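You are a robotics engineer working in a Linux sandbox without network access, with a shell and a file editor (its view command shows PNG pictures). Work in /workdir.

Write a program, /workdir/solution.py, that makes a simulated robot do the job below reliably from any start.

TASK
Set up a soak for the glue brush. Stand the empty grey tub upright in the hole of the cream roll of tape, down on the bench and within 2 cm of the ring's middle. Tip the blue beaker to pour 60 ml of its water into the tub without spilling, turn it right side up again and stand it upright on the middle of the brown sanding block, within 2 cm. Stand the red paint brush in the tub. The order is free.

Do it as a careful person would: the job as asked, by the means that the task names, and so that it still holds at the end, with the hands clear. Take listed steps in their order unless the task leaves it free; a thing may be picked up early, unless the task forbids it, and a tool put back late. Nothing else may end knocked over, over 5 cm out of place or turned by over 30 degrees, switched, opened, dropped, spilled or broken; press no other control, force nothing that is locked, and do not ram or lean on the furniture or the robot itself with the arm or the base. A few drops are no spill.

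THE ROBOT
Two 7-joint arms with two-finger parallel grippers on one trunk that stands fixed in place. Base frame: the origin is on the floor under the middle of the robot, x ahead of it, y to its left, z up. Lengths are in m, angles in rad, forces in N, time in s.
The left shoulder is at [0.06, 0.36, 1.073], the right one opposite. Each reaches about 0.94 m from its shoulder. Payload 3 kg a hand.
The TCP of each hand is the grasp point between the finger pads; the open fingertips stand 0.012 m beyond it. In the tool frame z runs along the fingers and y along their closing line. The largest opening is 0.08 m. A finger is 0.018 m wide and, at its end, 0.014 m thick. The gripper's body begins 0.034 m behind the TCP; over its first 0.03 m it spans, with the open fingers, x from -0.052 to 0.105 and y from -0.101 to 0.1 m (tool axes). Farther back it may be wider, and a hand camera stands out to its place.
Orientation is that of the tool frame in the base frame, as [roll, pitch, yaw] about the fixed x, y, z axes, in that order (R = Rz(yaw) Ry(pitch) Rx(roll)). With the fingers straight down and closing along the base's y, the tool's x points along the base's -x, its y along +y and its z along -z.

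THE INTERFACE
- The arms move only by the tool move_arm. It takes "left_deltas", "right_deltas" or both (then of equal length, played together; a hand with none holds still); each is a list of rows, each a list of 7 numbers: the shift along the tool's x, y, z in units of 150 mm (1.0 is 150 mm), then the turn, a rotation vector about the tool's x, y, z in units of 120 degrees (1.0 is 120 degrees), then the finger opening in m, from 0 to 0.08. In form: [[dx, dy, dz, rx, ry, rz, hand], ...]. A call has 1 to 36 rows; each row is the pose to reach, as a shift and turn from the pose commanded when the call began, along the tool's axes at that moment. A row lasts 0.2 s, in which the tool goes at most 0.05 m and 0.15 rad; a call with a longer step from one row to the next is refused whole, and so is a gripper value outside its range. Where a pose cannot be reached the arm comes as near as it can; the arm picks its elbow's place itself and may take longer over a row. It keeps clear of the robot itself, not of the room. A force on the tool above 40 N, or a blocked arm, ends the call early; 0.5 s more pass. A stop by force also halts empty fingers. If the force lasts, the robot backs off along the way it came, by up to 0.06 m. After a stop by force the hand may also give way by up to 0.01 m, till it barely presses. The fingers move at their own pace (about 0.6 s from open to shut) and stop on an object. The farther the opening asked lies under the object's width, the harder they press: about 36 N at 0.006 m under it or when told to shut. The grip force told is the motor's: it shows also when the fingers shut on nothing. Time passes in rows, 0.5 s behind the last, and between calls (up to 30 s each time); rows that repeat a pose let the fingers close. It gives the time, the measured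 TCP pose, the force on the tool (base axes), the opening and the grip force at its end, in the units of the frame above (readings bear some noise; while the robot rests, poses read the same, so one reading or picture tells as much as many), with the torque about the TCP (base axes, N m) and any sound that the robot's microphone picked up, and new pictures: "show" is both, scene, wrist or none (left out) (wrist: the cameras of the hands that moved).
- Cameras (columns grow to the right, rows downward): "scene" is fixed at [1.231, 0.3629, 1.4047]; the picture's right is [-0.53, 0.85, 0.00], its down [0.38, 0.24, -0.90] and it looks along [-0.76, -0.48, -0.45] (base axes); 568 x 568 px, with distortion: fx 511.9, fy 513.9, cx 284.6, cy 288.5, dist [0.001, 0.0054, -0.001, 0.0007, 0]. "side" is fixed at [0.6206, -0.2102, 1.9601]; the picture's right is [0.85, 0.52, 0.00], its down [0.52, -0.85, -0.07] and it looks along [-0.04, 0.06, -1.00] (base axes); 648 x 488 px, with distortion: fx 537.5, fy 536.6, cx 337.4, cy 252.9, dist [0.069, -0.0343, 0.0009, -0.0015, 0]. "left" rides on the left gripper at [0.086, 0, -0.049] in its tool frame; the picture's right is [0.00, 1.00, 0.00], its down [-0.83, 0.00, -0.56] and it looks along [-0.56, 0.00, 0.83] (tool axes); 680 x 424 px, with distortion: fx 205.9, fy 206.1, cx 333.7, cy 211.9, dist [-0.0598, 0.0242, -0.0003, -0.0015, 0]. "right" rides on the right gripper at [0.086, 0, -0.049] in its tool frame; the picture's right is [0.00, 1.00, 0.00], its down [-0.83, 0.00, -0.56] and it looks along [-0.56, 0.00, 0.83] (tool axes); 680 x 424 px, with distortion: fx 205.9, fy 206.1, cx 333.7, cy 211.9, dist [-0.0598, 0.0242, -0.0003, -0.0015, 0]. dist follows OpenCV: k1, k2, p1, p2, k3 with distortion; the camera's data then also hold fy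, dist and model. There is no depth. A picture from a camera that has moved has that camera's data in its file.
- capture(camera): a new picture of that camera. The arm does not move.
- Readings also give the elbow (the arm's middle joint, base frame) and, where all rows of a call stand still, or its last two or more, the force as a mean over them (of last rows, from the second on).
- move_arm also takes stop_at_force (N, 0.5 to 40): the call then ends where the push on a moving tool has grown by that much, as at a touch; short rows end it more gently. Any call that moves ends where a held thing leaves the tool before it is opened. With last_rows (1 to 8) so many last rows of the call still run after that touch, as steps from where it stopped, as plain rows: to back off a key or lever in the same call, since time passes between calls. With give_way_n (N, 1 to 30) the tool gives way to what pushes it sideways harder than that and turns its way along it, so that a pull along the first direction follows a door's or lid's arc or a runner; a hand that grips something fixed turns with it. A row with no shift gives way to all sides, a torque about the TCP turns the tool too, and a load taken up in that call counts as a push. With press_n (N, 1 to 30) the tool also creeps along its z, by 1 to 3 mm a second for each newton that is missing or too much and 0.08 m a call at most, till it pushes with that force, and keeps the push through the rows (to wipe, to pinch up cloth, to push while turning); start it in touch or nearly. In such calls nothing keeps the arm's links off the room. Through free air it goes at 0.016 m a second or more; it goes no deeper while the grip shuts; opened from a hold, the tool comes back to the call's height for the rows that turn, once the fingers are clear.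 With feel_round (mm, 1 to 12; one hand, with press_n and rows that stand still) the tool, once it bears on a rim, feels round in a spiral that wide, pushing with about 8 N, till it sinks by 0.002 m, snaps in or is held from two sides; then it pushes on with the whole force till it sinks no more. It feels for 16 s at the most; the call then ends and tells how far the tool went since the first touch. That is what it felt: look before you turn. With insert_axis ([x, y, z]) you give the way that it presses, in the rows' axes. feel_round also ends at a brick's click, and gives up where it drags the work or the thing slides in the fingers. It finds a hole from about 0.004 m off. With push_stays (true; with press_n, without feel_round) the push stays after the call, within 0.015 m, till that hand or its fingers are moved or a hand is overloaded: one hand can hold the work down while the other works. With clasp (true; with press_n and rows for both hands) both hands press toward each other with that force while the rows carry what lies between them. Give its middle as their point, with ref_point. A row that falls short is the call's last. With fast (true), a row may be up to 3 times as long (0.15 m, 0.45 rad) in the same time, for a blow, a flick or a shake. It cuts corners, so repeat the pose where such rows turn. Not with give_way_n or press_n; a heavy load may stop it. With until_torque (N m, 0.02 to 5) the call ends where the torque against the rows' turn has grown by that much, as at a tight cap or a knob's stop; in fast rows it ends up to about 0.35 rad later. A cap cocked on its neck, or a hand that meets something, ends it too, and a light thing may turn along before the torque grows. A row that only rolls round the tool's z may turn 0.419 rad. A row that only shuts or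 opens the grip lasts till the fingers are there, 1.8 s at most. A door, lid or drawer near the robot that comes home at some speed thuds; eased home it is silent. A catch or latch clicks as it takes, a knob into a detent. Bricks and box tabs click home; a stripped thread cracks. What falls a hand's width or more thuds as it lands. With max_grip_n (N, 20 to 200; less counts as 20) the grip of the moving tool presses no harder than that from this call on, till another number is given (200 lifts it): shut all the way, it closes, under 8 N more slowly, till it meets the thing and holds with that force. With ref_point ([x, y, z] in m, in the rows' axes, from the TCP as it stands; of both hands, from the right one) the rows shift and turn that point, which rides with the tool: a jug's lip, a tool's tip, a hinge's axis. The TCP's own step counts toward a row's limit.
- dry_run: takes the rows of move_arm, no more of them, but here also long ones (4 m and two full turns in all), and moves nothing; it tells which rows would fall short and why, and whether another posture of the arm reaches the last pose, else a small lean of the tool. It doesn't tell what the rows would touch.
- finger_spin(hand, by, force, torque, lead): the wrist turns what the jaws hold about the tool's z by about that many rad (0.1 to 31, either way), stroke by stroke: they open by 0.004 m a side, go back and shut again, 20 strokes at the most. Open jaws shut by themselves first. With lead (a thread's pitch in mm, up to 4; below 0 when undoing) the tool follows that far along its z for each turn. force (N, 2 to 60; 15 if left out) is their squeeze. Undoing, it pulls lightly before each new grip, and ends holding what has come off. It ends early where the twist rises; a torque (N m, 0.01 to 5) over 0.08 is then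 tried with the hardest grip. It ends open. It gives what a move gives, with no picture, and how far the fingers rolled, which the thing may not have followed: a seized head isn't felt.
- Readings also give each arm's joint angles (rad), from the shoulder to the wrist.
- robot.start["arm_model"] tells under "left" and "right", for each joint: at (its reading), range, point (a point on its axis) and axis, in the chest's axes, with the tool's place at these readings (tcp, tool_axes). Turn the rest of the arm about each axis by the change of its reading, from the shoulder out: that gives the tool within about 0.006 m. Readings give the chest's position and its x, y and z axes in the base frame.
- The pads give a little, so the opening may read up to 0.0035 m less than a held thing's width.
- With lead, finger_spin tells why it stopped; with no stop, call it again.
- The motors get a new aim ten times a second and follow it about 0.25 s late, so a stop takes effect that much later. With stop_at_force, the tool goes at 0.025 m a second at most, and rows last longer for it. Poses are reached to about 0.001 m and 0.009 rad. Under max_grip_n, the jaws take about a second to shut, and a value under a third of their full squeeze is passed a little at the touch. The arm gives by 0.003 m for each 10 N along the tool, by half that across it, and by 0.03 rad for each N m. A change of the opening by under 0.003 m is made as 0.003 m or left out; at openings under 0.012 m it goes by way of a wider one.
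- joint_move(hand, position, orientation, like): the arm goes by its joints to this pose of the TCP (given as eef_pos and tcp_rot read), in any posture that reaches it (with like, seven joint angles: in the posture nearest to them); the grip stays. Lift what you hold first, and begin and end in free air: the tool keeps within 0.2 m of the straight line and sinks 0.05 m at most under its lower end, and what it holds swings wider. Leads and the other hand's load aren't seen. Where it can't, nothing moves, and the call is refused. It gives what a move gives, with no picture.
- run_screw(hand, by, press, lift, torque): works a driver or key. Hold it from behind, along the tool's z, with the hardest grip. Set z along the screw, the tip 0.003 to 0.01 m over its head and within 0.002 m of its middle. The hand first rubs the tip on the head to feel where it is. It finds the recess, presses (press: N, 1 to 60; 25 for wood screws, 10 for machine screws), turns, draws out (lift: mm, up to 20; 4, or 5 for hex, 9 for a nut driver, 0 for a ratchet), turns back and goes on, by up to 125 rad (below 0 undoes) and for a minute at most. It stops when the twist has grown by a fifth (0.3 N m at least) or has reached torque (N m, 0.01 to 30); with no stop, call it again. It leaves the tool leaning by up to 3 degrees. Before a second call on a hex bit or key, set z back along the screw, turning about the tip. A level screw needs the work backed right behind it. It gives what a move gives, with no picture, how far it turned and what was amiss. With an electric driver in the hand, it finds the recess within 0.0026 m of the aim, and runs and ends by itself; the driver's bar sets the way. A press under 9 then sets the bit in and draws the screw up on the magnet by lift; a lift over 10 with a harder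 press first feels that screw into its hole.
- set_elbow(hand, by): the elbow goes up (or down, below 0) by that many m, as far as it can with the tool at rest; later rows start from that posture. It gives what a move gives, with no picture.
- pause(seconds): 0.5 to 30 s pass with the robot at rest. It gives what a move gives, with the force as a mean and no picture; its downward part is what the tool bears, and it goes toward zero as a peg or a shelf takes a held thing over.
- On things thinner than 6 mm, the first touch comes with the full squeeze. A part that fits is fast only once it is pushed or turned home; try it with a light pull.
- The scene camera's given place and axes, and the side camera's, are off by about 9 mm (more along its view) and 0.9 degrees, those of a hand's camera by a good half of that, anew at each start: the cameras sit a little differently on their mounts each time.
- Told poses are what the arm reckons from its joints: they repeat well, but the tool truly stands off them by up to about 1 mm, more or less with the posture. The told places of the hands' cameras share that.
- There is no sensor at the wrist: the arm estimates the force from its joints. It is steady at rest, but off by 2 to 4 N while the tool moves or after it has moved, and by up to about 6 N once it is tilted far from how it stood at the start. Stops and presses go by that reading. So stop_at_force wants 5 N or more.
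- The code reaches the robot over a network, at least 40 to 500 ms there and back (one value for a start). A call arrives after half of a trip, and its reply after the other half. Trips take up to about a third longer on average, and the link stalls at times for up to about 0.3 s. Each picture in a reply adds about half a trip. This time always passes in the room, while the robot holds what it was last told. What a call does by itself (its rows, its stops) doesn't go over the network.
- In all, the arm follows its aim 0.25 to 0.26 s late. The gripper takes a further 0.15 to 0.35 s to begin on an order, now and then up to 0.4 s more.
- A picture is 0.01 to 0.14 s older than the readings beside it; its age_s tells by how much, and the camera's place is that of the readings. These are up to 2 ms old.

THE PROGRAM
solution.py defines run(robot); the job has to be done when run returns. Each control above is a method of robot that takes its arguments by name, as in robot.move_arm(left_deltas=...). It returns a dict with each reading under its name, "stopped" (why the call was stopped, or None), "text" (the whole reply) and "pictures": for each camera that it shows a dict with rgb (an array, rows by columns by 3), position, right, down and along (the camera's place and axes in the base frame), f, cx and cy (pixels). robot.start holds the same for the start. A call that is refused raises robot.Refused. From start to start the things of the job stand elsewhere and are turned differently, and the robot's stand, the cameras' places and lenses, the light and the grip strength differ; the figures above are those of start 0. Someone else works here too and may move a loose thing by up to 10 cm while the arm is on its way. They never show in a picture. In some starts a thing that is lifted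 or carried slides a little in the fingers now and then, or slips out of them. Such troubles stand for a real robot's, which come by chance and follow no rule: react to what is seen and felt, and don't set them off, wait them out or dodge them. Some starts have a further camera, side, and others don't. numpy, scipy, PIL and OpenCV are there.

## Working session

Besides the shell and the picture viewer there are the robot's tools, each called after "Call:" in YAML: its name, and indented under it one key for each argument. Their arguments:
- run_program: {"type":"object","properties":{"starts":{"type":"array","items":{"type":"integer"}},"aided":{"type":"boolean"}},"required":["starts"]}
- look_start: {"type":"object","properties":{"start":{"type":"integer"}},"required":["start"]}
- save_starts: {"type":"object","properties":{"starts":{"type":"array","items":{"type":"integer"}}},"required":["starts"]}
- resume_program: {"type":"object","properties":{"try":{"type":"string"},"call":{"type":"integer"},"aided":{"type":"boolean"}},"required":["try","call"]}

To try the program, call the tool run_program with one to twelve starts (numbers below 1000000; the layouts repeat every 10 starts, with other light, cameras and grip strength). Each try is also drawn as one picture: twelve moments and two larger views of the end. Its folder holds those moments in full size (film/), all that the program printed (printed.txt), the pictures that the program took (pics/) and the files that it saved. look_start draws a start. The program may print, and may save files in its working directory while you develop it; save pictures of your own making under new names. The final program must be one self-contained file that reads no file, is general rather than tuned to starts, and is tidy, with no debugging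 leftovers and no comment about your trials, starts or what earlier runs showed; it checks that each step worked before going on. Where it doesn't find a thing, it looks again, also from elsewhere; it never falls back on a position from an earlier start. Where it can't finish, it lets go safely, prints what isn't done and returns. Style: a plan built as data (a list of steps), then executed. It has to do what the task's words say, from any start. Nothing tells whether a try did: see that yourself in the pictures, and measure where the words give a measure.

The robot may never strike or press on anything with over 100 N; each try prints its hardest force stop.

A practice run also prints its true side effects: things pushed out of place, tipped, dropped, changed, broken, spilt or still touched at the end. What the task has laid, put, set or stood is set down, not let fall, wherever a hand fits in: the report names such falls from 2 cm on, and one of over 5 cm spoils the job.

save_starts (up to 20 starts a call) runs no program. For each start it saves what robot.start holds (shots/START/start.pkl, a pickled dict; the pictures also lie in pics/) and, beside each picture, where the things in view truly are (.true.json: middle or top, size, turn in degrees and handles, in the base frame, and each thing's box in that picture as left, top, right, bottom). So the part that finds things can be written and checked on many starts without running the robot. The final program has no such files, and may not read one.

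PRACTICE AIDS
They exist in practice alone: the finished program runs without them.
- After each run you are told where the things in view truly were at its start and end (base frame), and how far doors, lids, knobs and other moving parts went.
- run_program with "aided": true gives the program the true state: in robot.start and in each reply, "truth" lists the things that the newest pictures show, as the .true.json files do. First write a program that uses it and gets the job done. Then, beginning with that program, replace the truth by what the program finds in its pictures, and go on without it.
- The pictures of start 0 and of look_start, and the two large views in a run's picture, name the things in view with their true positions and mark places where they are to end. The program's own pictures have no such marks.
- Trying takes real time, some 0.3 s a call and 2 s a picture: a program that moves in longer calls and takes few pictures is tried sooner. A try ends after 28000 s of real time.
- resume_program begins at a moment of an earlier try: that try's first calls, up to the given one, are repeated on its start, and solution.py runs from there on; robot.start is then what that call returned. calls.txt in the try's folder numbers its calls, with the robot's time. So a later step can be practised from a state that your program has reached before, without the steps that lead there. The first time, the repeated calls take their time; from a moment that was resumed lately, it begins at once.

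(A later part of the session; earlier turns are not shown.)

```bash
cd /workdir; cat > lib0.py <<'EOF'
import numpy as np, pickle
from scipy.spatial.transform import Rotation as Rot
rad=np.radians
def down(yaw, lean=0.0):
    h=np.array([np.cos(yaw),np.sin(yaw),0]); up=np.array([0,0,1.])
    z=-up*np.cos(lean)+h*np.sin(lean); x=h*np.cos(lean)+up*np.sin(lean)
    return np.column_stack([x,np.cross(z,x),z])
LOG=[]
class Arm:
    def __init__(s,robot,hand):
        s.robot,s.hand=robot,hand; s.read(robot.start); s.open=0.08
    def read(s,r):
        s.r=r; s.p=np.array(r[s.hand+'_eef_pos']); s.R=Rot.from_euler('xyz',r[s.hand+'_tcp_rot']).as_matrix()
        if r is not s.robot.start: LOG.append(r)
    def say(s,tag,p=None,R=None):
        r=s.r; h=s.hand
        e='' if p is None else f'err {np.round((s.p-p)*1000,1)} {np.round(Rot.from_matrix(R.T@s.R).as_rotvec(),3)}'
        extra=[l for l in r['text'].split('\n') if not l.startswith(('left','right','chest','t:'))]
        print(len(LOG),tag,np.round(s.p,4),e,r['stopped'],'q',r[h+'_joint angles'],'t',r['t'],'o',r[h+'_opening'],r[h+'_gripper_force'],'F',r[h+'_ft_force'],r[h+'_moment'],extra)
    def path(s,poses,**kw):
        rows=[[*(s.R.T@(p-s.p)/0.15),*(Rot.from_matrix(s.R.T@R).as_rotvec()/rad(120)),s.open] for p,R in poses]
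        s.read(s.robot.move_arm(**{s.hand+'_deltas':rows},**kw)); s.say('go',*poses[-1]); return s.r
    def go(s,p,R=None,v=0.04,w=0.12,**kw):
        R=s.R if R is None else R
        p=np.array(p,float); d=p-s.p; rv=Rot.from_matrix(s.R.T@R).as_rotvec()
        n=max(1,int(np.ceil(max(np.linalg.norm(d)/v,np.linalg.norm(rv)/w))))
        return s.path([(s.p+d*k/n,s.R@Rot.from_rotvec(rv*k/n).as_matrix()) for k in range(1,n+1)],**kw)
    def grip(s,o,**kw):
        s.open=o; s.read(s.robot.move_arm(**{s.hand+'_deltas':[[0]*6+[o]]*3},**kw)); s.say('grip'); return s.r
    def jm(s,p,R,like=None):
        kw={} if like is None else dict(like=list(map(float,like)))
        s.read(s.robot.joint_move(hand=s.hand,position=list(map(float,p)),orientation=list(Rot.from_matrix(R).as_euler('xyz')),**kw)); s.say('jm',np.array(p),R)
def truth(r,name):
    for t in r.get('truth',[]):
        if t['name']==name: return t
def save():
    pickle.dump(LOG,open('log.pkl','wb'))
EOF
cat > e1.py <<'EOF'
def run(robot):
    L=Arm(robot,'left'); Rr=Arm(robot,'right')
    b=np.array(truth(robot.start,'water beaker')['centre']); t=np.array(truth(robot.start,'glue tub')['centre']); g=np.array(truth(robot.start,'masking tape')['centre'])
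    br=np.array(truth(robot.start,'paint brush')['centre']); bl=np.array(truth(robot.start,'sanding block')['centre'])
    W=dict(show='wrist')
    Rr.go([t[0]+0.03,t[1],1.0],down(np.pi),**W)
    Rr.go([t[0],t[1],0.98],down(np.pi),**W)
    Rr.go([t[0]-0.07,t[1],1.0],down(np.pi,rad(-30)),**W)
    Rr.go([t[0]-0.07,t[1],0.965],down(np.pi,rad(-55)),**W)
    Rr.go([t[0]-0.07,t[1]-0.03,1.02],down(np.pi,rad(-30)),**W)
    Rr.go([g[0],g[1]-0.08,1.0],down(rad(210)),**W)
    Rr.go([g[0],g[1],1.0],down(rad(270)),**W)
    Rr.go([g[0],g[1]+0.04,0.96],down(rad(270)),**W)
    Rr.go([g[0],g[1]-0.04,1.03],down(rad(180)))
    Rr.go([g[0]+0.03,g[1],0.96],down(rad(180)),**W)
    Rr.go([g[0]+0.03,g[1],1.05],down(rad(180)),**W)
    Rr.go([br[0]+0.04,br[1],1.0],down(rad(180)),**W)
    Rr.go([br[0]+0.04,br[1],0.92],down(rad(180)),**W)
    Rr.go([br[0],br[1],0.92],down(rad(100)),**W)
    Rr.go([br[0],br[1]-0.03,0.93],down(rad(90),rad(-40)),**W)
    Rr.go([0.55,-0.4,1.15],down(rad(180)),**W)
    L.go([b[0]+0.03,b[1],1.0],down(np.pi),**W)
    L.go([b[0]+0.03,b[1],0.96],down(np.pi),**W)
    L.go([b[0]-0.07,b[1],1.0],down(np.pi,rad(-30)),**W)
    L.go([b[0]-0.06,b[1],0.965],down(np.pi,rad(-55)),**W)
    L.go([b[0]-0.07,b[1],1.05],down(np.pi,rad(0)),**W)
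    L.go([b[0],b[1]-0.03,1.0],down(rad(90),rad(0)),**W)
    L.go([b[0],b[1]+0.03,1.0],down(rad(260),rad(0)),**W)
    L.go([bl[0],bl[1],1.0],down(rad(180),rad(0)),**W)
    save()
EOF
cat lib0.py e1.py > solution.py
```

```text
(no output)
```

Call:
run_program:
  starts: [2]
  aided: true

```text
start 2: the program ran to its end; ended at 58 s after 24 calls; force stops 0; side effects: none; picture: runs/003_start2/film.png
truly, at the start (base frame, m): glue tub middle [0.72, -0.164, 0.893], turned 66.0 degrees; workbench top top [1.002, 0.0, 0.85], turned 180.0 degrees; water beaker middle [0.721, 0.095, 0.89], turned 94.0 degrees; sanding block middle [0.753, 0.368, 0.865], turned 165.0 degrees; paint brush middle [0.683, -0.342, 0.857], turned -176.0 degrees; masking tape middle [0.663, -0.015, 0.862], turned 180.0 degrees
truly, at the end (base frame, m): glue tub middle [0.72, -0.164, 0.893], turned 66.0 degrees; workbench top top [1.002, 0.0, 0.85], turned 180.0 degrees; water beaker middle [0.721, 0.095, 0.89], turned 94.0 degrees; sanding block middle [0.753, 0.368, 0.865], turned 165.0 degrees; paint brush middle [0.683, -0.342, 0.857], turned -176.0 degrees; bolted drawer front middle [0.967, 0.345, 0.856], turned -89.0 degrees; cam bolt middle [0.97, 0.48, 0.874], turned -89.0 degrees; left bench drawer middle [0.806, 0.28, 0.729], slid to 0.0 (shut 0.0, open 0.38); cam bolt middle [0.974, 0.209, 0.874], turned -89.0 degrees; drawer box right wheel middle [0.969, 0.542, 0.864], turned to 0.0 degrees (shut 0.0, open 360.0); right cam lock middle [1.019, 0.553, 1.118], turned to 0.0 degrees (shut 0.0, open 185.0); cross-head screwdriver middle [1.085, 0.34, 0.863], turned 93.0 degrees; frontless drawer box middle [0.99, 0.69, 1.0], turned -90.0 degrees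; masking tape middle [0.663, -0.015, 0.862], turned 180.0 degrees; drawer runner middle [0.921, 0.0, 0.867], turned -91.0 degrees; runner side panel middle [0.94, 0.0, 0.856], turned -91.0 degrees
truly, parts that move: side panel runner roller turns from 0 (shut) to 360 (open) degrees: 0 at the start, 0 to 0 on the way, 0 at the end; right bench drawer slides from 0 (shut) to 380 (open) mm: 0 at the start, 0 to 0 on the way, 0 at the end; screwdriver bit turns from 0 (shut) to 360 (open) degrees: 0 at the start, 0 to 0 on the way, 0 at the end; left bench drawer slides from 0 (shut) to 380 (open) mm: 0 at the start, 0 to 0 on the way, 0 at the end; clutch collar turns from 0 (shut) to 315 (open) degrees: 315 at the start, 315 to 315 on the way, 315 at the end; screwdriver trigger slides from 0 (shut) to 7 (open) mm: -0 at the start, -0 to -0 on the way, -0 at the end; drawer box right wheel turns from 0 (shut) to 360 (open) degrees: 0 at the start, 0 to 0 on the way, 0 at the end; right cam lock turns from 0 (shut) to 185 (open) degrees: 0 at the start, 0 to 0 on the way, 0 at the end
05, 0.11] []
12 go [ 0.7229 -0.3407  1.0002] err [-0.1  1.3  0.2] [-0.002  0.    -0.004] None q [0.223, 0.422, -0.225, 1.686, 0.106, 1.047, -0.04] t 24.9 o 0.08 0.1 F [-0.8, 0.0, 0.6] [0.02, 0.07, 0.14] []
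13 go [ 0.7236 -0.3425  0.9201] err [ 0.6 -0.5  0.1] [ 0.002 -0.    -0.   ] None q [0.208, 0.524, -0.206, 1.745, 0.129, 0.887, -0.054] t 26.2 o 0.08 0.0 F [0.2, 0.7, 0.8] [0.08, 0.13, -0.01] []
14 go [ 0.6825 -0.3425  0.9199] err [-0.5 -0.5 -0.1] [-0.004  0.003  0.009] None q [0.436, 0.44, -0.438, 1.925, 0.251, 0.826, 1.269] t 29.4 o 0.08 0.0 F [0.0, -0.6, 1.9] [0.09, 0.06, -0.01] []
15 go [ 0.683  -0.3713  0.93  ] err [0.  0.7 0. ] [-0.    -0.002 -0.007] None q [0.827, 0.613, -0.777, 1.873, -0.347, 0.935, 1.92] t 31.4 o 0.08 0.1 F [1.1, -0.5, 1.4] [0.2, 0.18, 0.06] []
16 go [ 0.5499 -0.4001  1.1501] err [-0.1 -0.1  0.1] [-0.004 -0.004  0.001] None q [0.883, -0.351, -0.855, 2.101, -0.271, 1.281, 0.136] t 35.2 o 0.08 0.1 F [-0.4, -0.2, 0.4] [0.04, 0.15, 0.05] []
17 go [0.7506 0.0947 1.0008] err [-0.4 -0.3  0.8] [-0.001  0.002  0.002] None q [0.326, 0.688, 0.059, 1.243, -0.038, 1.215, 0.382] t 37.7 o 0.08 0.1 F [0.3, 1.4, 1.1] [-0.03, 0.03, -0.05] []
18 go [0.7514 0.0953 0.9587] err [ 0.4  0.3 -1.3] [-0.001 -0.     0.002] None q [0.325, 0.721, 0.058, 1.295, -0.042, 1.127, 0.384] t 38.8 o 0.08 0.1 F [0.0, 0.7, -1.0] [-0.09, 0.0, 0.04] []
19 go [0.651  0.0943 1.    ] err [ 0.  -0.7  0. ] [ 0.002 -0.008 -0.006] None q [0.565, 0.225, -0.154, 2.131, -0.545, 0.342, 0.904] t 40.5 o 0.08 0.0 F [1.2, 0.9, -1.5] [-0.05, -0.07, 0.02] []
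20 go [0.6609 0.095  0.9657] err [-0.1  0.   0.7] [-0.003  0.005  0.003] None q [1.508, 0.763, -1.155, 2.272, -0.223, -0.314, 1.025] t 43.1 o 0.08 0.0 F [-1.9, 0.6, -0.3] [-0.1, -0.29, 0.13] []
21 go [0.6505 0.0954 1.049 ] err [-0.5  0.4 -1. ] [-0.002  0.005  0.002] None q [0.819, 0.353, -0.457, 1.691, 0.169, 1.143, 0.314] t 45.4 o 0.08 0.1 F [2.8, -0.7, 0.7] [0.13, 0.21, 0.13] []
22 go [0.7218 0.0652 1.0007] err [0.8 0.2 0.7] [0.004 0.    0.004] None q [0.534, 0.628, -0.157, 1.347, 0.103, 1.178, -1.208] t 49.0 o 0.08 0.0 F [2.4, 0.1, 2.4] [-0.1, 0.28, 0.01] []
23 go [0.7205 0.1246 0.9999] err [-0.5 -0.4 -0.1] [ 0.009 -0.001 -0.007] None q [0.876, 0.644, -0.698, 1.489, 0.431, 1.157, 1.51] t 54.7 o 0.08 0.1 F [0.6, 1.4, -0.2] [-0.21, -0.01, 0.07] []
24 go [0.7538 0.3678 0.9999] err [ 0.8 -0.2 -0.1] [0.006 0.    0.009] None q [0.407, 0.571, -0.529, 1.525, 0.312, 1.129, -0.195] t 57.9 o 0.08 0.1 F [0.2, -0.7, -0.5] [0.1, -0.15, 0.12] []
```

```bash
cd /workdir; ls runs/003_start2 runs/003_start2/pics | tr '\n' ' '; python3 - <<'EOF'
import pickle,cv2,numpy as np
L=pickle.load(open('runs/003_start2/log.pkl','rb'))
ims=[]
for i in (1,3,6,9,12,14,17,19,23):
    p=list(L[i]['pictures'].values())[0]
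    im=p['rgb'][:,140:540,::-1].copy(); im=cv2.resize(im,None,fx=1.2,fy=1.2,interpolation=cv2.INTER_CUBIC); cv2.putText(im,str(i),(5,15),0,0.5,(0,255,0),1); ims.append(im)
cv2.imwrite('v/a.png',np.vstack([np.hstack(ims[k:k+3]) for k in (0,3,6)]))
print({k:v for k,v in p.items() if k!='rgb'})
EOF
```

```text
runs/003_start2: calls.txt film film.png log.pkl pics printed.txt solution.py  runs/003_start2/pics: 000_left.json 000_left.png 000_right.json 000_right.png 000_scene.json 000_scene.png 000_side.json 000_side.png 001_right.json 001_right.png 002_right.json 002_right.png 003_right.json 003_right.png 005_right.json 005_right.png 006_right.json 006_right.png 007_right.json 007_right.png 009_right.json 009_right.png 010_right.json 010_right.png 013_right.json 013_right.png 014_right.json 014_right.png 015_right.json 015_right.png 017_right.json 017_right.png 018_right.json 018_right.png 019_right.json 019_right.png 021_right.json 021_right.png 022_left.json 022_left.png 024_left.json 024_left.png 025_left.json 025_left.png 026_left.json 026_left.png 028_left.json 028_left.png 029_left.json 029_left.png 031_left.json 031_left.png 033_left.json 033_left.png {'position': array([0.6668, 0.3695, 1.0498]), 'right': array([ 0.0083,  1.    , -0.0045]), 'down': array([ 0.8265, -0.0043,  0.563 ]), 'along': array([ 0.5629, -0.0083, -0.8264]), 'f': 205.9, 'cx': 333.7, 'cy': 211.9, 'fy': 206.1, 'dist': array([-0.0598,  0.0242, -0.0003, -0.0015,  0.    ]), 'model': 'radial', 'age_s': 0.043}
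```

View /workdir/v/a.png

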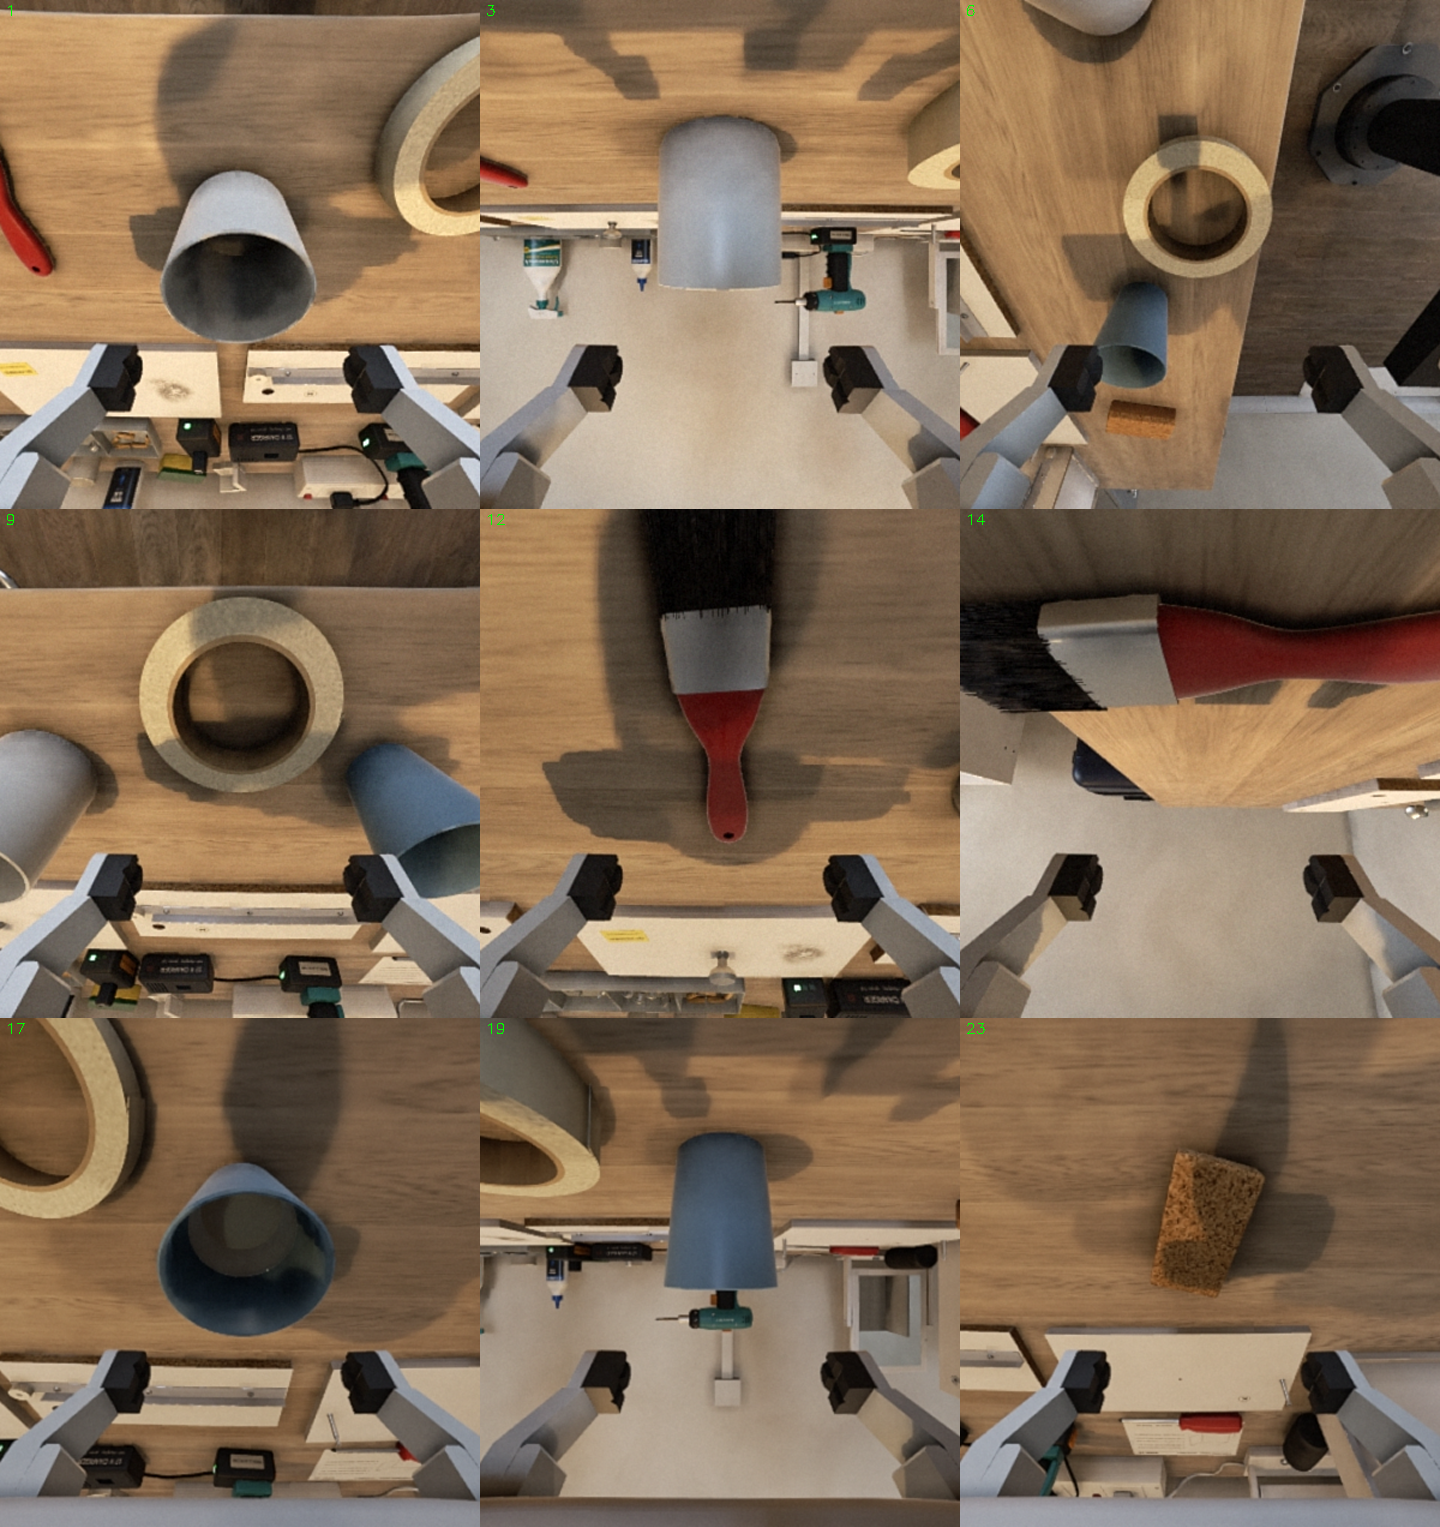

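```bash
cd /workdir; cat > camlib.py <<'EOF'
import numpy as np, cv2, pickle
from scipy.spatial.transform import Rotation as Rot
from scipy.optimize import least_squares
from scipy import ndimage as ndi
class View:
    def __init__(s,pic,fix=np.zeros(6)):
        s.pic=pic; s.rgb=pic['rgb']; s.C0=np.array(pic['position'],float)
        M=np.column_stack([pic['right'],pic['down'],pic['along']]); u,_,vt=np.linalg.svd(M); s.R0=u@vt
        s.f=np.array([pic['f'],pic.get('fy',pic['f'])]); s.c=np.array([pic['cx'],pic['cy']]); s.d=np.array(pic.get('dist',np.zeros(5)),float)
        s.set(fix)
    def set(s,fix):
        s.C=s.C0+s.R0@fix[:3]; s.R=s.R0@Rot.from_rotvec(fix[3:]).as_matrix(); return s
    def dist(s,x,y):
        k1,k2,p1,p2,k3=s.d; r2=x*x+y*y; g=1+r2*(k1+r2*(k2+r2*k3))
        return x*g+2*p1*x*y+p2*(r2+2*x*x), y*g+p1*(r2+2*y*y)+2*p2*x*y
    def proj(s,P):
        Q=(np.asarray(P)-s.C)@s.R; z=np.maximum(Q[...,2],1e-3)
        return np.stack(s.dist(Q[...,0]/z,Q[...,1]/z),-1)*s.f+s.c
    def norm(s,uv):
        t=(np.asarray(uv,float)-s.c)/s.f; n=t.copy()
        for _ in range(20): n=n+0.8*(t-np.stack(s.dist(n[...,0],n[...,1]),-1))
        return np.concatenate([n,np.ones_like(n[...,:1])],-1)
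    def ray(s,uv): return s.norm(uv)@s.R.T
    def onz(s,uv,z):
        d=s.ray(uv); return s.C+d*((z-s.C[2])/d[...,2])[...,None]
    def top(s,c,z,half,res):
        g=np.arange(-half,half,res); X,Y=np.meshgrid(c[0]-g,c[1]-g,indexing='ij')
        P=np.stack([X,Y,np.full_like(X,z)],-1); uv=s.proj(P).astype(np.float32)
        uv[((P-s.C)@s.R)[...,2]<0.01]=-5
        return cv2.remap(s.rgb,uv[...,0],uv[...,1],cv2.INTER_CUBIC),uv
def featcal(views,z=0.85,verbose=True):
    sift=cv2.SIFT_create(1500,contrastThreshold=0.01); F=[]
    for v in views:
        im,uv=v.top([0.78,v.C0[1]],z,0.3,0.001); g=cv2.cvtColor(im,cv2.COLOR_RGB2GRAY)
        m=((uv[...,0]>8)&(uv[...,0]<v.rgb.shape[1]-8)&(uv[...,1]>8)&(uv[...,1]<275)).astype(np.uint8)
        k,d=sift.detectAndCompute(g,m); pt=np.array([p.pt for p in k]).reshape(-1,2)
        px=np.stack([ndi.map_coordinates(uv[...,i],pt[:,::-1].T,order=1) for i in (0,1)],-1)
        F.append((px,d,v.onz(px,z),v.norm(px)))
    M=[]; bf=cv2.BFMatcher()
    for i in range(len(views)):
        for j in range(i):
            if len(F[i][0])<3 or len(F[j][0])<3: continue
            mm=[(a.queryIdx,a.trainIdx) for a,b in bf.knnMatch(F[i][1],F[j][1],k=2) if a.distance<0.75*b.distance]
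            mm=np.array([m for m in mm if np.linalg.norm(F[i][2][m[0]]-F[j][2][m[1]])<0.03])
            if len(mm)>5: M.append((i,j,F[i][3][mm[:,0]],F[j][3][mm[:,1]]))
    def res(x):
        for v in views: v.set(x[:6])
        o=[]
        for i,j,a,b in M:
            da=a@views[i].R.T; db=b@views[j].R.T; ta=(x[6]-views[i].C[2])/da[:,2]; tb=(x[6]-views[j].C[2])/db[:,2]
            o.append((((views[i].C+da*ta[:,None])-(views[j].C+db*tb[:,None]))[:,:2]/np.hypot(ta,tb)[:,None]*200).ravel())
        return np.concatenate(o)
    r=least_squares(res,np.r_[np.zeros(6),z],loss='soft_l1',f_scale=0.5,x_scale=0.01)
    r=least_squares(res,r.x,loss='cauchy',f_scale=0.5,x_scale=0.01)
    e=res(r.x)
    if verbose: print('fix mm',np.round(r.x[:3]*1000,1),'deg',np.round(np.degrees(r.x[3:6]),2),'z',round(r.x[6],4),'n',len(e)//2,'med',np.median(np.abs(e)).round(2))
    return r.x
EOF
cat > t2.py <<'EOF'
from camlib import *
L=pickle.load(open('runs/003_start2/log.pkl','rb'))
fx={}
for h in('right','left'):
    V=[View(r['pictures'][h]) for r in L if h in r['pictures']]
    fx[h]=featcal(V); featcal(V[::2]); featcal(V[1::2])
pickle.dump(fx,open('fx2.pkl','wb'))
ims=[]
def tile(i,c,z,rs):
    h,p=list(L[i]['pictures'].items())[0]; v=View(p,fx[h][:6]); im,_=v.top(c,z,0.06,0.00025); im=im[:,:,::-1].copy()
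    for r in rs:
        for a in np.arange(0,6.28,0.2): cv2.circle(im,(int(round(240+r/0.00025*np.cos(a))),int(round(240+r/0.00025*np.sin(a)))),1,(0,255,0),-1)
    ims.append(im)
tile(0,(0.72,-0.164),0.935,[0.036]);tile(9,(0.663,-0.015),0.875,[0.056,0.038]);tile(6,(0.663,-0.015),0.875,[0.056,0.038])
tile(16,(0.721,0.095),0.93,[0.032]);tile(17,(0.721,0.095),0.93,[0.032]);tile(21,(0.721,0.095),0.93,[0.032])
cv2.imwrite('v/a.png',np.vstack([np.hstack(ims[k:k+3]) for k in (0,3)]))
EOF
time python3 t2.py
```

```text
fix mm [-2.7 -2.3  3.9] deg [-0.62 -0.58 -0.23] z 0.8506 n 877 med 0.82
fix mm [-3.1 -2.2  4.8] deg [-0.47 -0.58 -0.21] z 0.8492 n 235 med 0.86
fix mm [-3.  -1.5  3.8] deg [-0.45 -0.51 -0.24] z 0.8511 n 129 med 0.6
fix mm [-5.3  0.6 -0.1] deg [-0.15 -0.03 -0.42] z 0.8511 n 590 med 0.52
fix mm [-6.   0.8 -0.5] deg [-0.28  0.05 -0.54] z 0.8518 n 166 med 0.54
fix mm [-4.8  1.1 -0.1] deg [-0.12 -0.04 -0.39] z 0.8514 n 69 med 0.27
real	0m6.172s
user	0m8.546s
sys	0m0.648s
```

View /workdir/v/a.png

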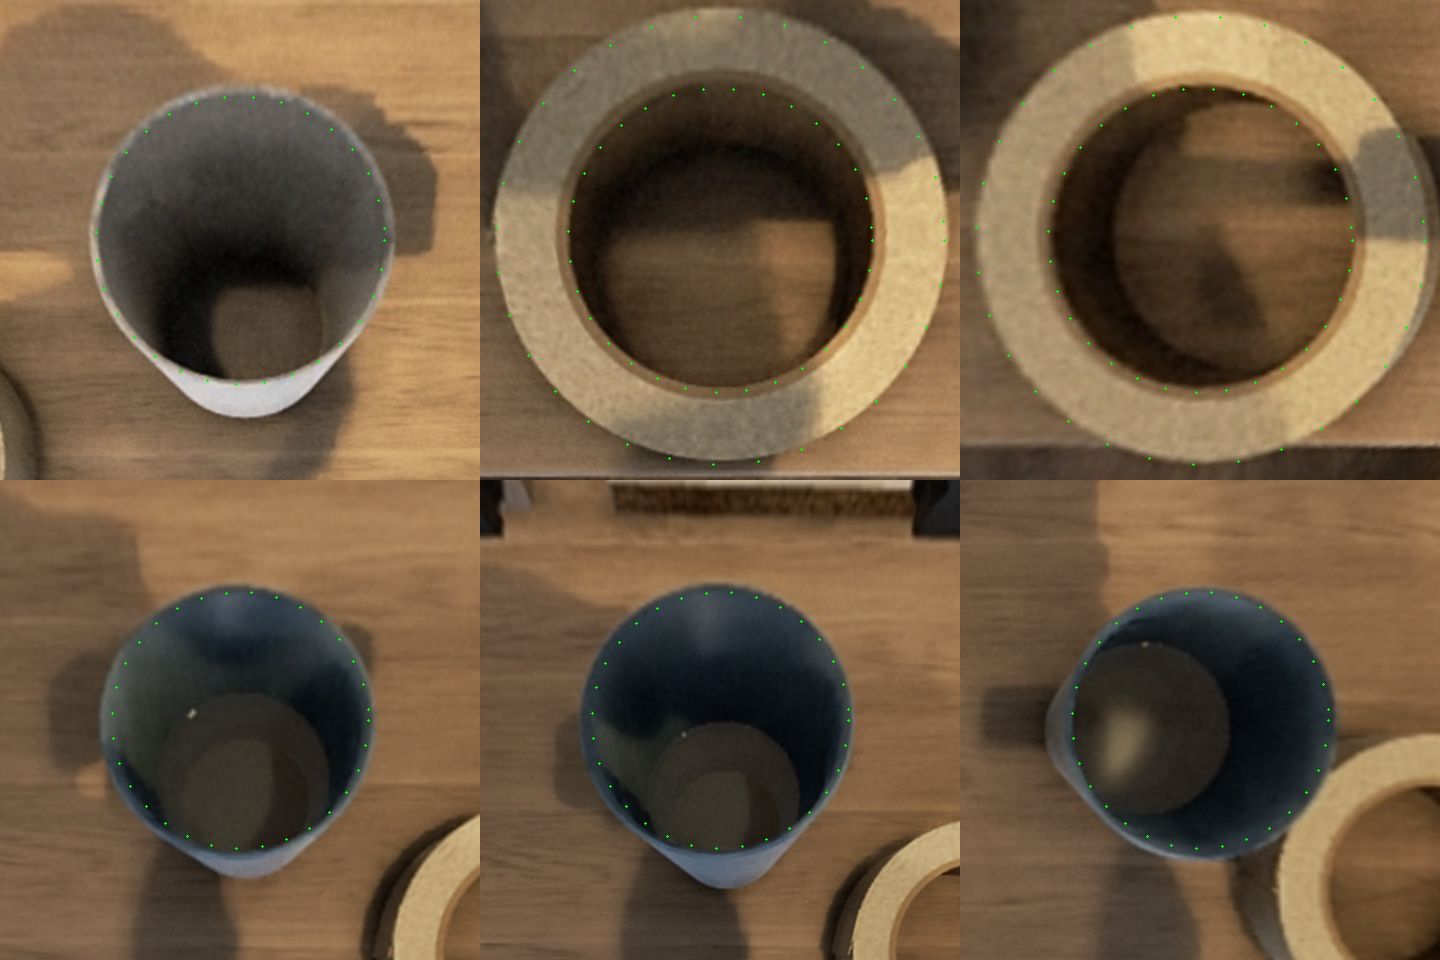

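```bash
cd /workdir; cat > t3.py <<'EOF'
from camlib import *
L=pickle.load(open('runs/003_start2/log.pkl','rb')); fx=pickle.load(open('fx2.pkl','rb'))
ims=[]
def prof(i,c):
    h,p=list(L[i]['pictures'].items())[0]; v=View(p,fx[h][:6])
    # silhouette (tangent) points of a circle of radius r at height z
    d=np.array(c)-v.C[:2]; D=np.linalg.norm(d); u=d/D; n=np.array([-u[1],u[0]])
    rs=np.arange(-0.045,0.045,0.00015); zs=np.arange(0.945,0.84,-0.00015)
    Z,Rr=np.meshgrid(zs,rs,indexing='ij'); s=np.abs(Rr)/D
    XY=np.array(c)+Rr[...,None]*np.sqrt(1-s*s)[...,None]*n-(np.abs(Rr)*s)[...,None]*u
    uv=v.proj(np.dstack([XY,Z])).astype(np.float32); im=cv2.remap(v.rgb,uv[...,0],uv[...,1],cv2.INTER_CUBIC)
    lab=cv2.cvtColor(im,cv2.COLOR_RGB2LAB).astype(float); b=ndi.gaussian_filter(lab[...,2],(6,2)); g=np.gradient(b,axis=1)
    for z in np.r_[np.arange(0.852,0.87,0.002),np.arange(0.87,0.935,0.005)]:
        k=np.argmin(np.abs(zs-z)); a=np.argmin(g[k,:200]); bb=400+np.argmax(g[k,400:]); print(f'{(z-0.85)*1000:.0f}:{(rs[bb]-rs[a])*1000:.1f}',end='  ')
    print(v.C)
    im=im[:,:,::-1].copy()
    for z in np.arange(0.85,0.941,0.01): k=np.argmin(np.abs(zs-z)); cv2.line(im,(0,k),(20,k),(0,255,0),1)
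    for r in (-0.038,-0.03,0.03,0.038): k=np.argmin(np.abs(rs-r)); cv2.line(im,(k,0),(k,700),(0,255,0),1)
    ims.append(im)
prof(3,(0.72,-0.164)); prof(19,(0.721,0.095))
cv2.imwrite('v/a.png',np.hstack(ims))
EOF
python3 t3.py
```

```text
2:81.4  4:72.6  6:74.1  8:73.8  10:73.3  12:73.9  14:74.5  16:74.8  18:75.6  20:74.8  20:74.8  25:75.0  30:74.5  35:75.0  40:73.9  45:73.6  50:73.8  55:74.4  60:74.8  65:75.0  70:73.8  75:75.7  80:75.3  85:75.0  [ 0.56489462 -0.16738956  0.92028939]
2:53.7  4:53.8  6:54.6  8:54.7  10:55.0  12:55.5  14:55.8  16:56.4  18:56.8  20:57.0  20:57.0  25:57.7  30:58.5  35:59.5  40:60.1  45:61.5  50:60.7  55:62.5  60:63.7  65:64.6  70:65.2  75:66.4  80:67.3  85:46.3  [0.5702057  0.09040535 0.92504614]
```

View /workdir/v/a.png

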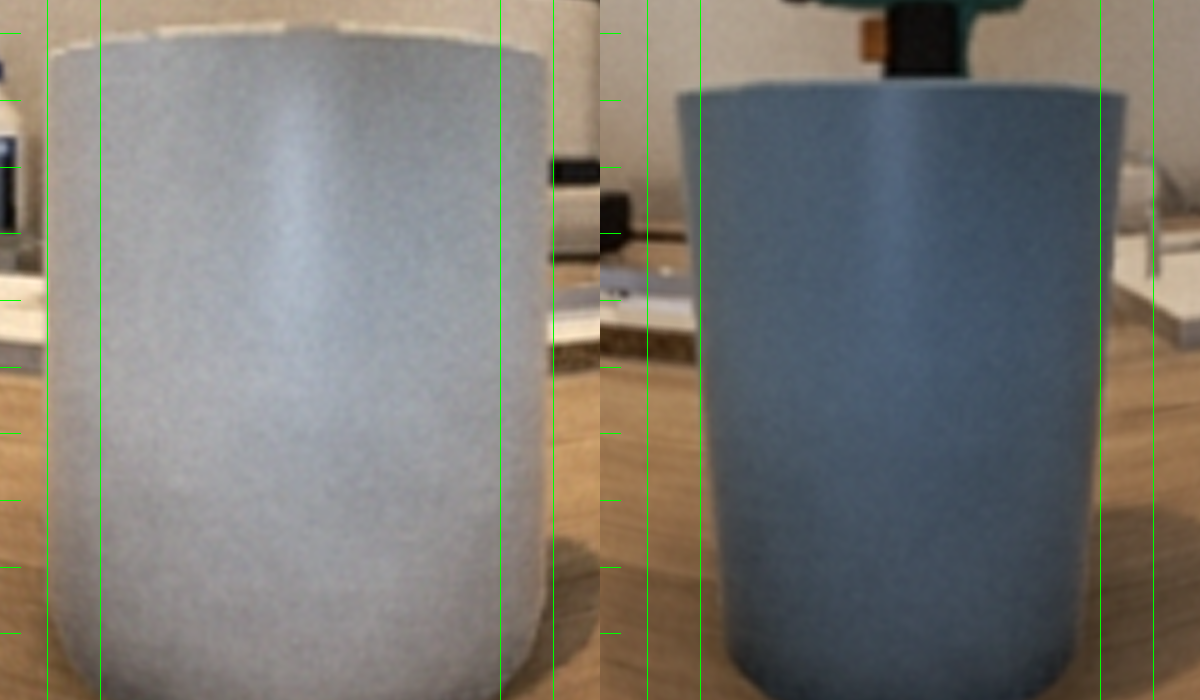

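```bash
cd /workdir; cat > e2.py <<'EOF'
def run(robot):
    L=Arm(robot,'left'); A=Arm(robot,'right')
    t=np.array(truth(robot.start,'glue tub')['centre']); g=np.array(truth(robot.start,'masking tape')['centre'])
    W=dict(show='wrist')
    def tell():
        r=robot.capture(camera='side')
        for n in('glue tub','masking tape'):
            x=truth(r,n)
            if x: print('    ',n,x['centre'],x['tilt'],x['yaw'])
    R=down(np.pi)
    L.go([0.5,0.35,1.2])
    A.go([t[0],t[1],0.98],R,**W)
    A.go([t[0],t[1],0.915],R,v=0.02,stop_at_force=8,**W)
    A.grip(0.0,**W); tell()
    A.go([t[0],t[1],0.95],R,v=0.02,**W); tell()
    for off in ([0,0],[0.002,0],[0,0.004],[-0.006,0]):
        r=A.go([g[0]+off[0],g[1]+off[1],0.948],R,v=0.02,**W)
        tell()
        r=A.go([g[0]+off[0],g[1]+off[1],0.913],R,v=0.003,stop_at_force=8,**W)
        tell()
        r=A.go([g[0]+off[0],g[1]+off[1],0.95],R,v=0.01,**W)
        tell()
        x=truth(r,'masking tape')
        if x: g=np.array(x['centre'])
    save()
EOF
cat lib0.py e2.py > solution.py
```

```text
(no output)
```

Call:
run_program:
  starts: [2]
  aided: true

```text
start 2: the program ran to its end; ended at 34 s after 31 calls; force stops 0; side effects: glue jar is still touched; picture: runs/004_start2/film.png
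truly, at the start (base frame, m): glue tub middle [0.72, -0.164, 0.893], turned 66.0 degrees; workbench top top [1.002, 0.0, 0.85], turned 180.0 degrees; water beaker middle [0.721, 0.095, 0.89], turned 94.0 degrees; sanding block middle [0.753, 0.368, 0.865], turned 165.0 degrees; paint brush middle [0.683, -0.342, 0.857], turned -176.0 degrees; masking tape middle [0.663, -0.015, 0.862], turned 180.0 degrees
truly, at the end (base frame, m): glue tub middle [0.657, -0.013, 0.927], turned 66.0 degrees; workbench top top [1.002, 0.0, 0.85], turned 180.0 degrees; water beaker middle [0.721, 0.095, 0.89], turned 94.0 degrees; sanding block middle [0.753, 0.368, 0.865], turned 165.0 degrees; paint brush middle [0.683, -0.342, 0.857], turned -176.0 degrees; masking tape middle [0.664, -0.013, 0.862], turned 180.0 degrees; drawer runner middle [0.921, 0.0, 0.867], turned -91.0 degrees; runner side panel middle [0.94, 0.0, 0.856], turned -91.0 degrees; side panel runner roller middle [0.918, -0.136, 0.868], turned to 0.0 degrees (shut 0.0, open 360.0); right bench drawer middle [0.805, -0.28, 0.729], slid to 0.0 (shut 0.0, open 0.38); cam bolt middle [0.974, 0.209, 0.874], turned -89.0 degrees; left bench drawer middle [0.806, 0.28, 0.729], slid to 0.0 (shut 0.0, open 0.38)
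truly, parts that move: side panel runner roller turns from 0 (shut) to 360 (open) degrees: 0 at the start, 0 to 0 on the way, 0 at the end; right bench drawer slides from 0 (shut) to 380 (open) mm: 0 at the start, 0 to 0 on the way, 0 at the end; screwdriver bit turns from 0 (shut) to 360 (open) degrees: 0 at the start, 0 to 0 on the way, 0 at the end; left bench drawer slides from 0 (shut) to 380 (open) mm: 0 at the start, 0 to 0 on the way, 0 at the end
9, -0.4] [0.08, -0.02, -0.06] []
     glue tub [0.664, -0.014, 0.928] 0 65.0
     masking tape [0.664, -0.013, 0.862] 0 180.0
12 go [ 0.663  -0.0088  0.9477] err [-1.   0.2 -0.3] [-0.001 -0.002  0.   ] None q [0.379, 0.586, 0.183, 1.562, -0.122, 1.004, 0.599] t 26.0 o 0.0752 37.2 F [1.6, 0.5, -0.9] [0.09, 0.22, 0.08] []
     glue tub [0.662, -0.008, 0.925] 0 65.0
     masking tape [0.664, -0.013, 0.862] 0 180.0
13 go [ 0.6628 -0.0089  0.9406] err [-1.2  0.1 27.6] [-0.001 -0.     0.   ] stopped in row 5 (right hand): the force on the tool changed by as much as was asked; the commanded pose now lies on the row's line, as far along as the tool got q [0.379, 0.595, 0.182, 1.566, -0.122, 0.991, 0.597] t 28.0 o 0.0752 37.0 F [0.9, -1.0, 1.7] [0.06, 0.22, 0.17] ["stopped in row 5 (right hand): the force on the tool changed by as much as was asked; the commanded pose now lies on the row's line, as far along as the tool got"]
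     glue tub [0.662, -0.008, 0.918] 0 65.0
     masking tape [0.664, -0.013, 0.862] 0 180.0
14 go [ 0.6646 -0.0089  0.9496] err [ 0.6  0.1 -0.4] [ 0.006  0.003 -0.   ] None q [0.379, 0.592, 0.182, 1.545, -0.122, 1.021, 0.597] t 29.3 o 0.0752 36.9 F [-0.5, -1.1, 1.8] [0.13, -0.01, -0.02] []
     glue tub [0.664, -0.008, 0.927] 0 65.0
     masking tape [0.664, -0.013, 0.862] 0 180.0
15 go [ 0.6584 -0.0133  0.9478] err [ 0.4 -0.3 -0.2] [-0.008  0.003  0.002] None q [0.368, 0.565, 0.187, 1.593, -0.11, 0.991, 0.588] t 30.5 o 0.0752 36.7 F [0.7, -1.2, -0.1] [0.2, 0.07, -0.01] []
     glue tub [0.658, -0.012, 0.925] 0 65.0
     masking tape [0.664, -0.013, 0.862] 0 180.0
16 go [ 0.6582 -0.0122  0.9406] err [ 0.2  0.8 27.6] [ 0.001 -0.004  0.001] stopped in row 6 (right hand): the force on the tool changed by as much as was asked; the commanded pose now lies on the row's line, as far along as the tool got q [0.375, 0.574, 0.182, 1.6, -0.12, 0.976, 0.597] t 32.7 o 0.0752 37.1 F [-0.7, 0.1, -0.3] [0.08, 0.07, 0.08] ["stopped in row 6 (right hand): the force on the tool changed by as much as was asked; the commanded pose now lies on the row's line, as far along as the tool got"]
     glue tub [0.658, -0.012, 0.917] 0 65.0
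     masking tape [0.664, -0.013, 0.862] 0 180.0
17 go [ 0.6579 -0.0147  0.95  ] err [-0.1 -1.7  0. ] [-0.006  0.005  0.001] None q [0.368, 0.562, 0.187, 1.595, -0.11, 0.997, 0.586] t 34.0 o 0.0752 36.8 F [0.6, -0.8, 0.5] [0.07, 0.2, -0.03] []
     glue tub [0.657, -0.014, 0.927] 1 66.0
     masking tape [0.664, -0.013, 0.862] 0 180.0
```

```bash
cd /workdir; D=$(ls -d runs/* | tail -1); sed 's/ q \[[^]]*\]//' $D/printed.txt; cat > lm.py <<'EOF'
import pickle,cv2,numpy as np,sys
# lm.py rundir cols scale x0 x1 idx...
L=pickle.load(open(sys.argv[1]+'/log.pkl','rb')); cols=int(sys.argv[2]); sc=float(sys.argv[3]); x0,x1=int(sys.argv[4]),int(sys.argv[5])
ims=[]
for i in map(int,sys.argv[6:]):
    P=L[i-1]['pictures']; p=P.get('left') or P.get('right') or list(P.values())[0]
    im=p['rgb'][:424,x0:x1,::-1].copy(); im=cv2.resize(im,None,fx=sc,fy=sc,interpolation=cv2.INTER_CUBIC); cv2.putText(im,str(i),(5,15),0,0.5,(0,255,0),1); ims.append(im)
while len(ims)%cols: ims.append(np.zeros_like(ims[0]))
cv2.imwrite('v/a.png',np.vstack([np.hstack(ims[k:k+cols]) for k in range(0,len(ims),cols)]))
EOF
python3 lm.py $D 3 1.1 130 540 3 4 6 7 10 13
```

```text
1 go [0.5    0.3509 1.2006] err [0.  0.9 0.6] [ 0.004 -0.002  0.002] None t 1.8 o 0.08 0.1 F [0.9, 1.2, 0.4] [0.07, -0.04, 0.0] []
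2 go [ 0.7199 -0.1635  0.9804] err [-0.1  0.5  0.4] [-0.    -0.     0.004] None t 5.0 o 0.08 0.1 F [0.3, 0.6, -0.2] [-0.02, 0.0, 0.05] []
3 go [ 0.7203 -0.1639  0.9152] err [0.3 0.1 0.2] [ 0.002  0.002 -0.006] None t 8.3 o 0.08 0.0 F [0.9, -0.4, -0.1] [0.0, 0.16, 0.14] []
4 grip [ 0.7203 -0.1639  0.9154]  None t 10.8 o 0.0752 37.2 F [0.6, -0.4, 2.1] [0.0, 0.18, 0.14] []
     glue tub [0.72, -0.163, 0.892] 0 66.0
     masking tape [0.663, -0.015, 0.862] 0 180.0
5 go [ 0.7199 -0.164   0.9498] err [-0.1  0.  -0.2] [-0.001 -0.     0.   ] None t 12.2 o 0.0752 37.0 F [1.6, -0.5, -0.5] [0.01, 0.22, 0.01] []
     glue tub [0.72, -0.163, 0.926] 0 65.0
     masking tape [0.663, -0.015, 0.862] 0 180.0
6 go [ 0.6639 -0.0155  0.9473] err [ 0.9 -0.5 -0.7] [ 0.002 -0.002  0.   ] None t 14.8 o 0.0752 36.7 F [0.1, 0.3, -0.1] [-0.07, 0.09, 0.0] []
     glue tub [0.663, -0.014, 0.924] 0 65.0
     masking tape [0.663, -0.015, 0.862] 0 180.0
7 go [ 0.6629 -0.0146  0.9154] err [-0.1  0.4  2.4] [-0.001 -0.     0.   ] None t 18.1 o 0.0752 37.0 F [0.7, -0.3, 4.6] [-0.09, 0.22, 0.09] []
     glue tub [0.663, -0.014, 0.892] 0 65.0
     masking tape [0.663, -0.015, 0.862] 0 180.0
8 go [ 0.6623 -0.0154  0.947 ] err [-0.7 -0.4 -3. ] [-0.001 -0.002  0.   ] None t 19.9 o 0.0752 36.9 F [-0.4, -0.6, -0.5] [0.01, 0.15, -0.11] []
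     glue tub [0.662, -0.014, 0.925] 0 65.0
     masking tape [0.662, -0.015, 0.862] 0 180.0
9 go [ 0.6638 -0.0154  0.9485] err [-0.2 -0.4  0.5] [-0.001 -0.002  0.   ] None t 21.0 o 0.0752 37.3 F [-0.4, -1.9, 0.2] [0.03, 0.05, -0.05] []
     glue tub [0.663, -0.014, 0.925] 0 65.0
     masking tape [0.662, -0.015, 0.862] 0 180.0
10 go [ 0.6647 -0.0145  0.9354] err [ 0.7  0.5 22.4] [-0.001 -0.     0.   ] stopped in row 7 (right hand): the force on the tool changed by as much as was asked; the commanded pose now lies on the row's line, as far along as the tool got t 23.4 o 0.0752 36.6 F [0.5, -1.3, -0.1] [0.2, 0.08, 0.09] ["stopped in row 7 (right hand): the force on the tool changed by as much as was asked; the commanded pose now lies on the row's line, as far along as the tool got"]
     glue tub [0.664, -0.014, 0.913] 0 65.0
     masking tape [0.664, -0.013, 0.862] 0 180.0
11 go [ 0.6641 -0.0151  0.951 ] err [ 0.1 -0.1  1. ] [-0.001 -0.002  0.   ] None t 24.8 o 0.0752 37.0 F [-1.3, -0.9, -0.4] [0.08, -0.02, -0.06] []
     glue tub [0.664, -0.014, 0.928] 0 65.0
     masking tape [0.664, -0.013, 0.862] 0 180.0
12 go [ 0.663  -0.0088  0.9477] err [-1.   0.2 -0.3] [-0.001 -0.002  0.   ] None t 26.0 o 0.0752 37.2 F [1.6, 0.5, -0.9] [0.09, 0.22, 0.08] []
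     glue tub [0.662, -0.008, 0.925] 0 65.0
     masking tape [0.664, -0.013, 0.862] 0 180.0
13 go [ 0.6628 -0.0089  0.9406] err [-1.2  0.1 27.6] [-0.001 -0.     0.   ] stopped in row 5 (right hand): the force on the tool changed by as much as was asked; the commanded pose now lies on the row's line, as far along as the tool got t 28.0 o 0.0752 37.0 F [0.9, -1.0, 1.7] [0.06, 0.22, 0.17] ["stopped in row 5 (right hand): the force on the tool changed by as much as was asked; the commanded pose now lies on the row's line, as far along as the tool got"]
     glue tub [0.662, -0.008, 0.918] 0 65.0
     masking tape [0.664, -0.013, 0.862] 0 180.0
14 go [ 0.6646 -0.0089  0.9496] err [ 0.6  0.1 -0.4] [ 0.006  0.003 -0.   ] None t 29.3 o 0.0752 36.9 F [-0.5, -1.1, 1.8] [0.13, -0.01, -0.02] []
     glue tub [0.664, -0.008, 0.927] 0 65.0
     masking tape [0.664, -0.013, 0.862] 0 180.0
15 go [ 0.6584 -0.0133  0.9478] err [ 0.4 -0.3 -0.2] [-0.008  0.003  0.002] None t 30.5 o 0.0752 36.7 F [0.7, -1.2, -0.1] [0.2, 0.07, -0.01] []
     glue tub [0.658, -0.012, 0.925] 0 65.0
     masking tape [0.664, -0.013, 0.862] 0 180.0
16 go [ 0.6582 -0.0122  0.9406] err [ 0.2  0.8 27.6] [ 0.001 -0.004  0.001] stopped in row 6 (right hand): the force on the tool changed by as much as was asked; the commanded pose now lies on the row's line, as far along as the tool got t 32.7 o 0.0752 37.1 F [-0.7, 0.1, -0.3] [0.08, 0.07, 0.08] ["stopped in row 6 (right hand): the force on the tool changed by as much as was asked; the commanded pose now lies on the row's line, as far along as the tool got"]
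     glue tub [0.658, -0.012, 0.917] 0 65.0
     masking tape [0.664, -0.013, 0.862] 0 180.0
17 go [ 0.6579 -0.0147  0.95  ] err [-0.1 -1.7  0. ] [-0.006  0.005  0.001] None t 34.0 o 0.0752 36.8 F [0.6, -0.8, 0.5] [0.07, 0.2, -0.03] []
     glue tub [0.657, -0.014, 0.927] 1 66.0
     masking tape [0.664, -0.013, 0.862] 0 180.0
```

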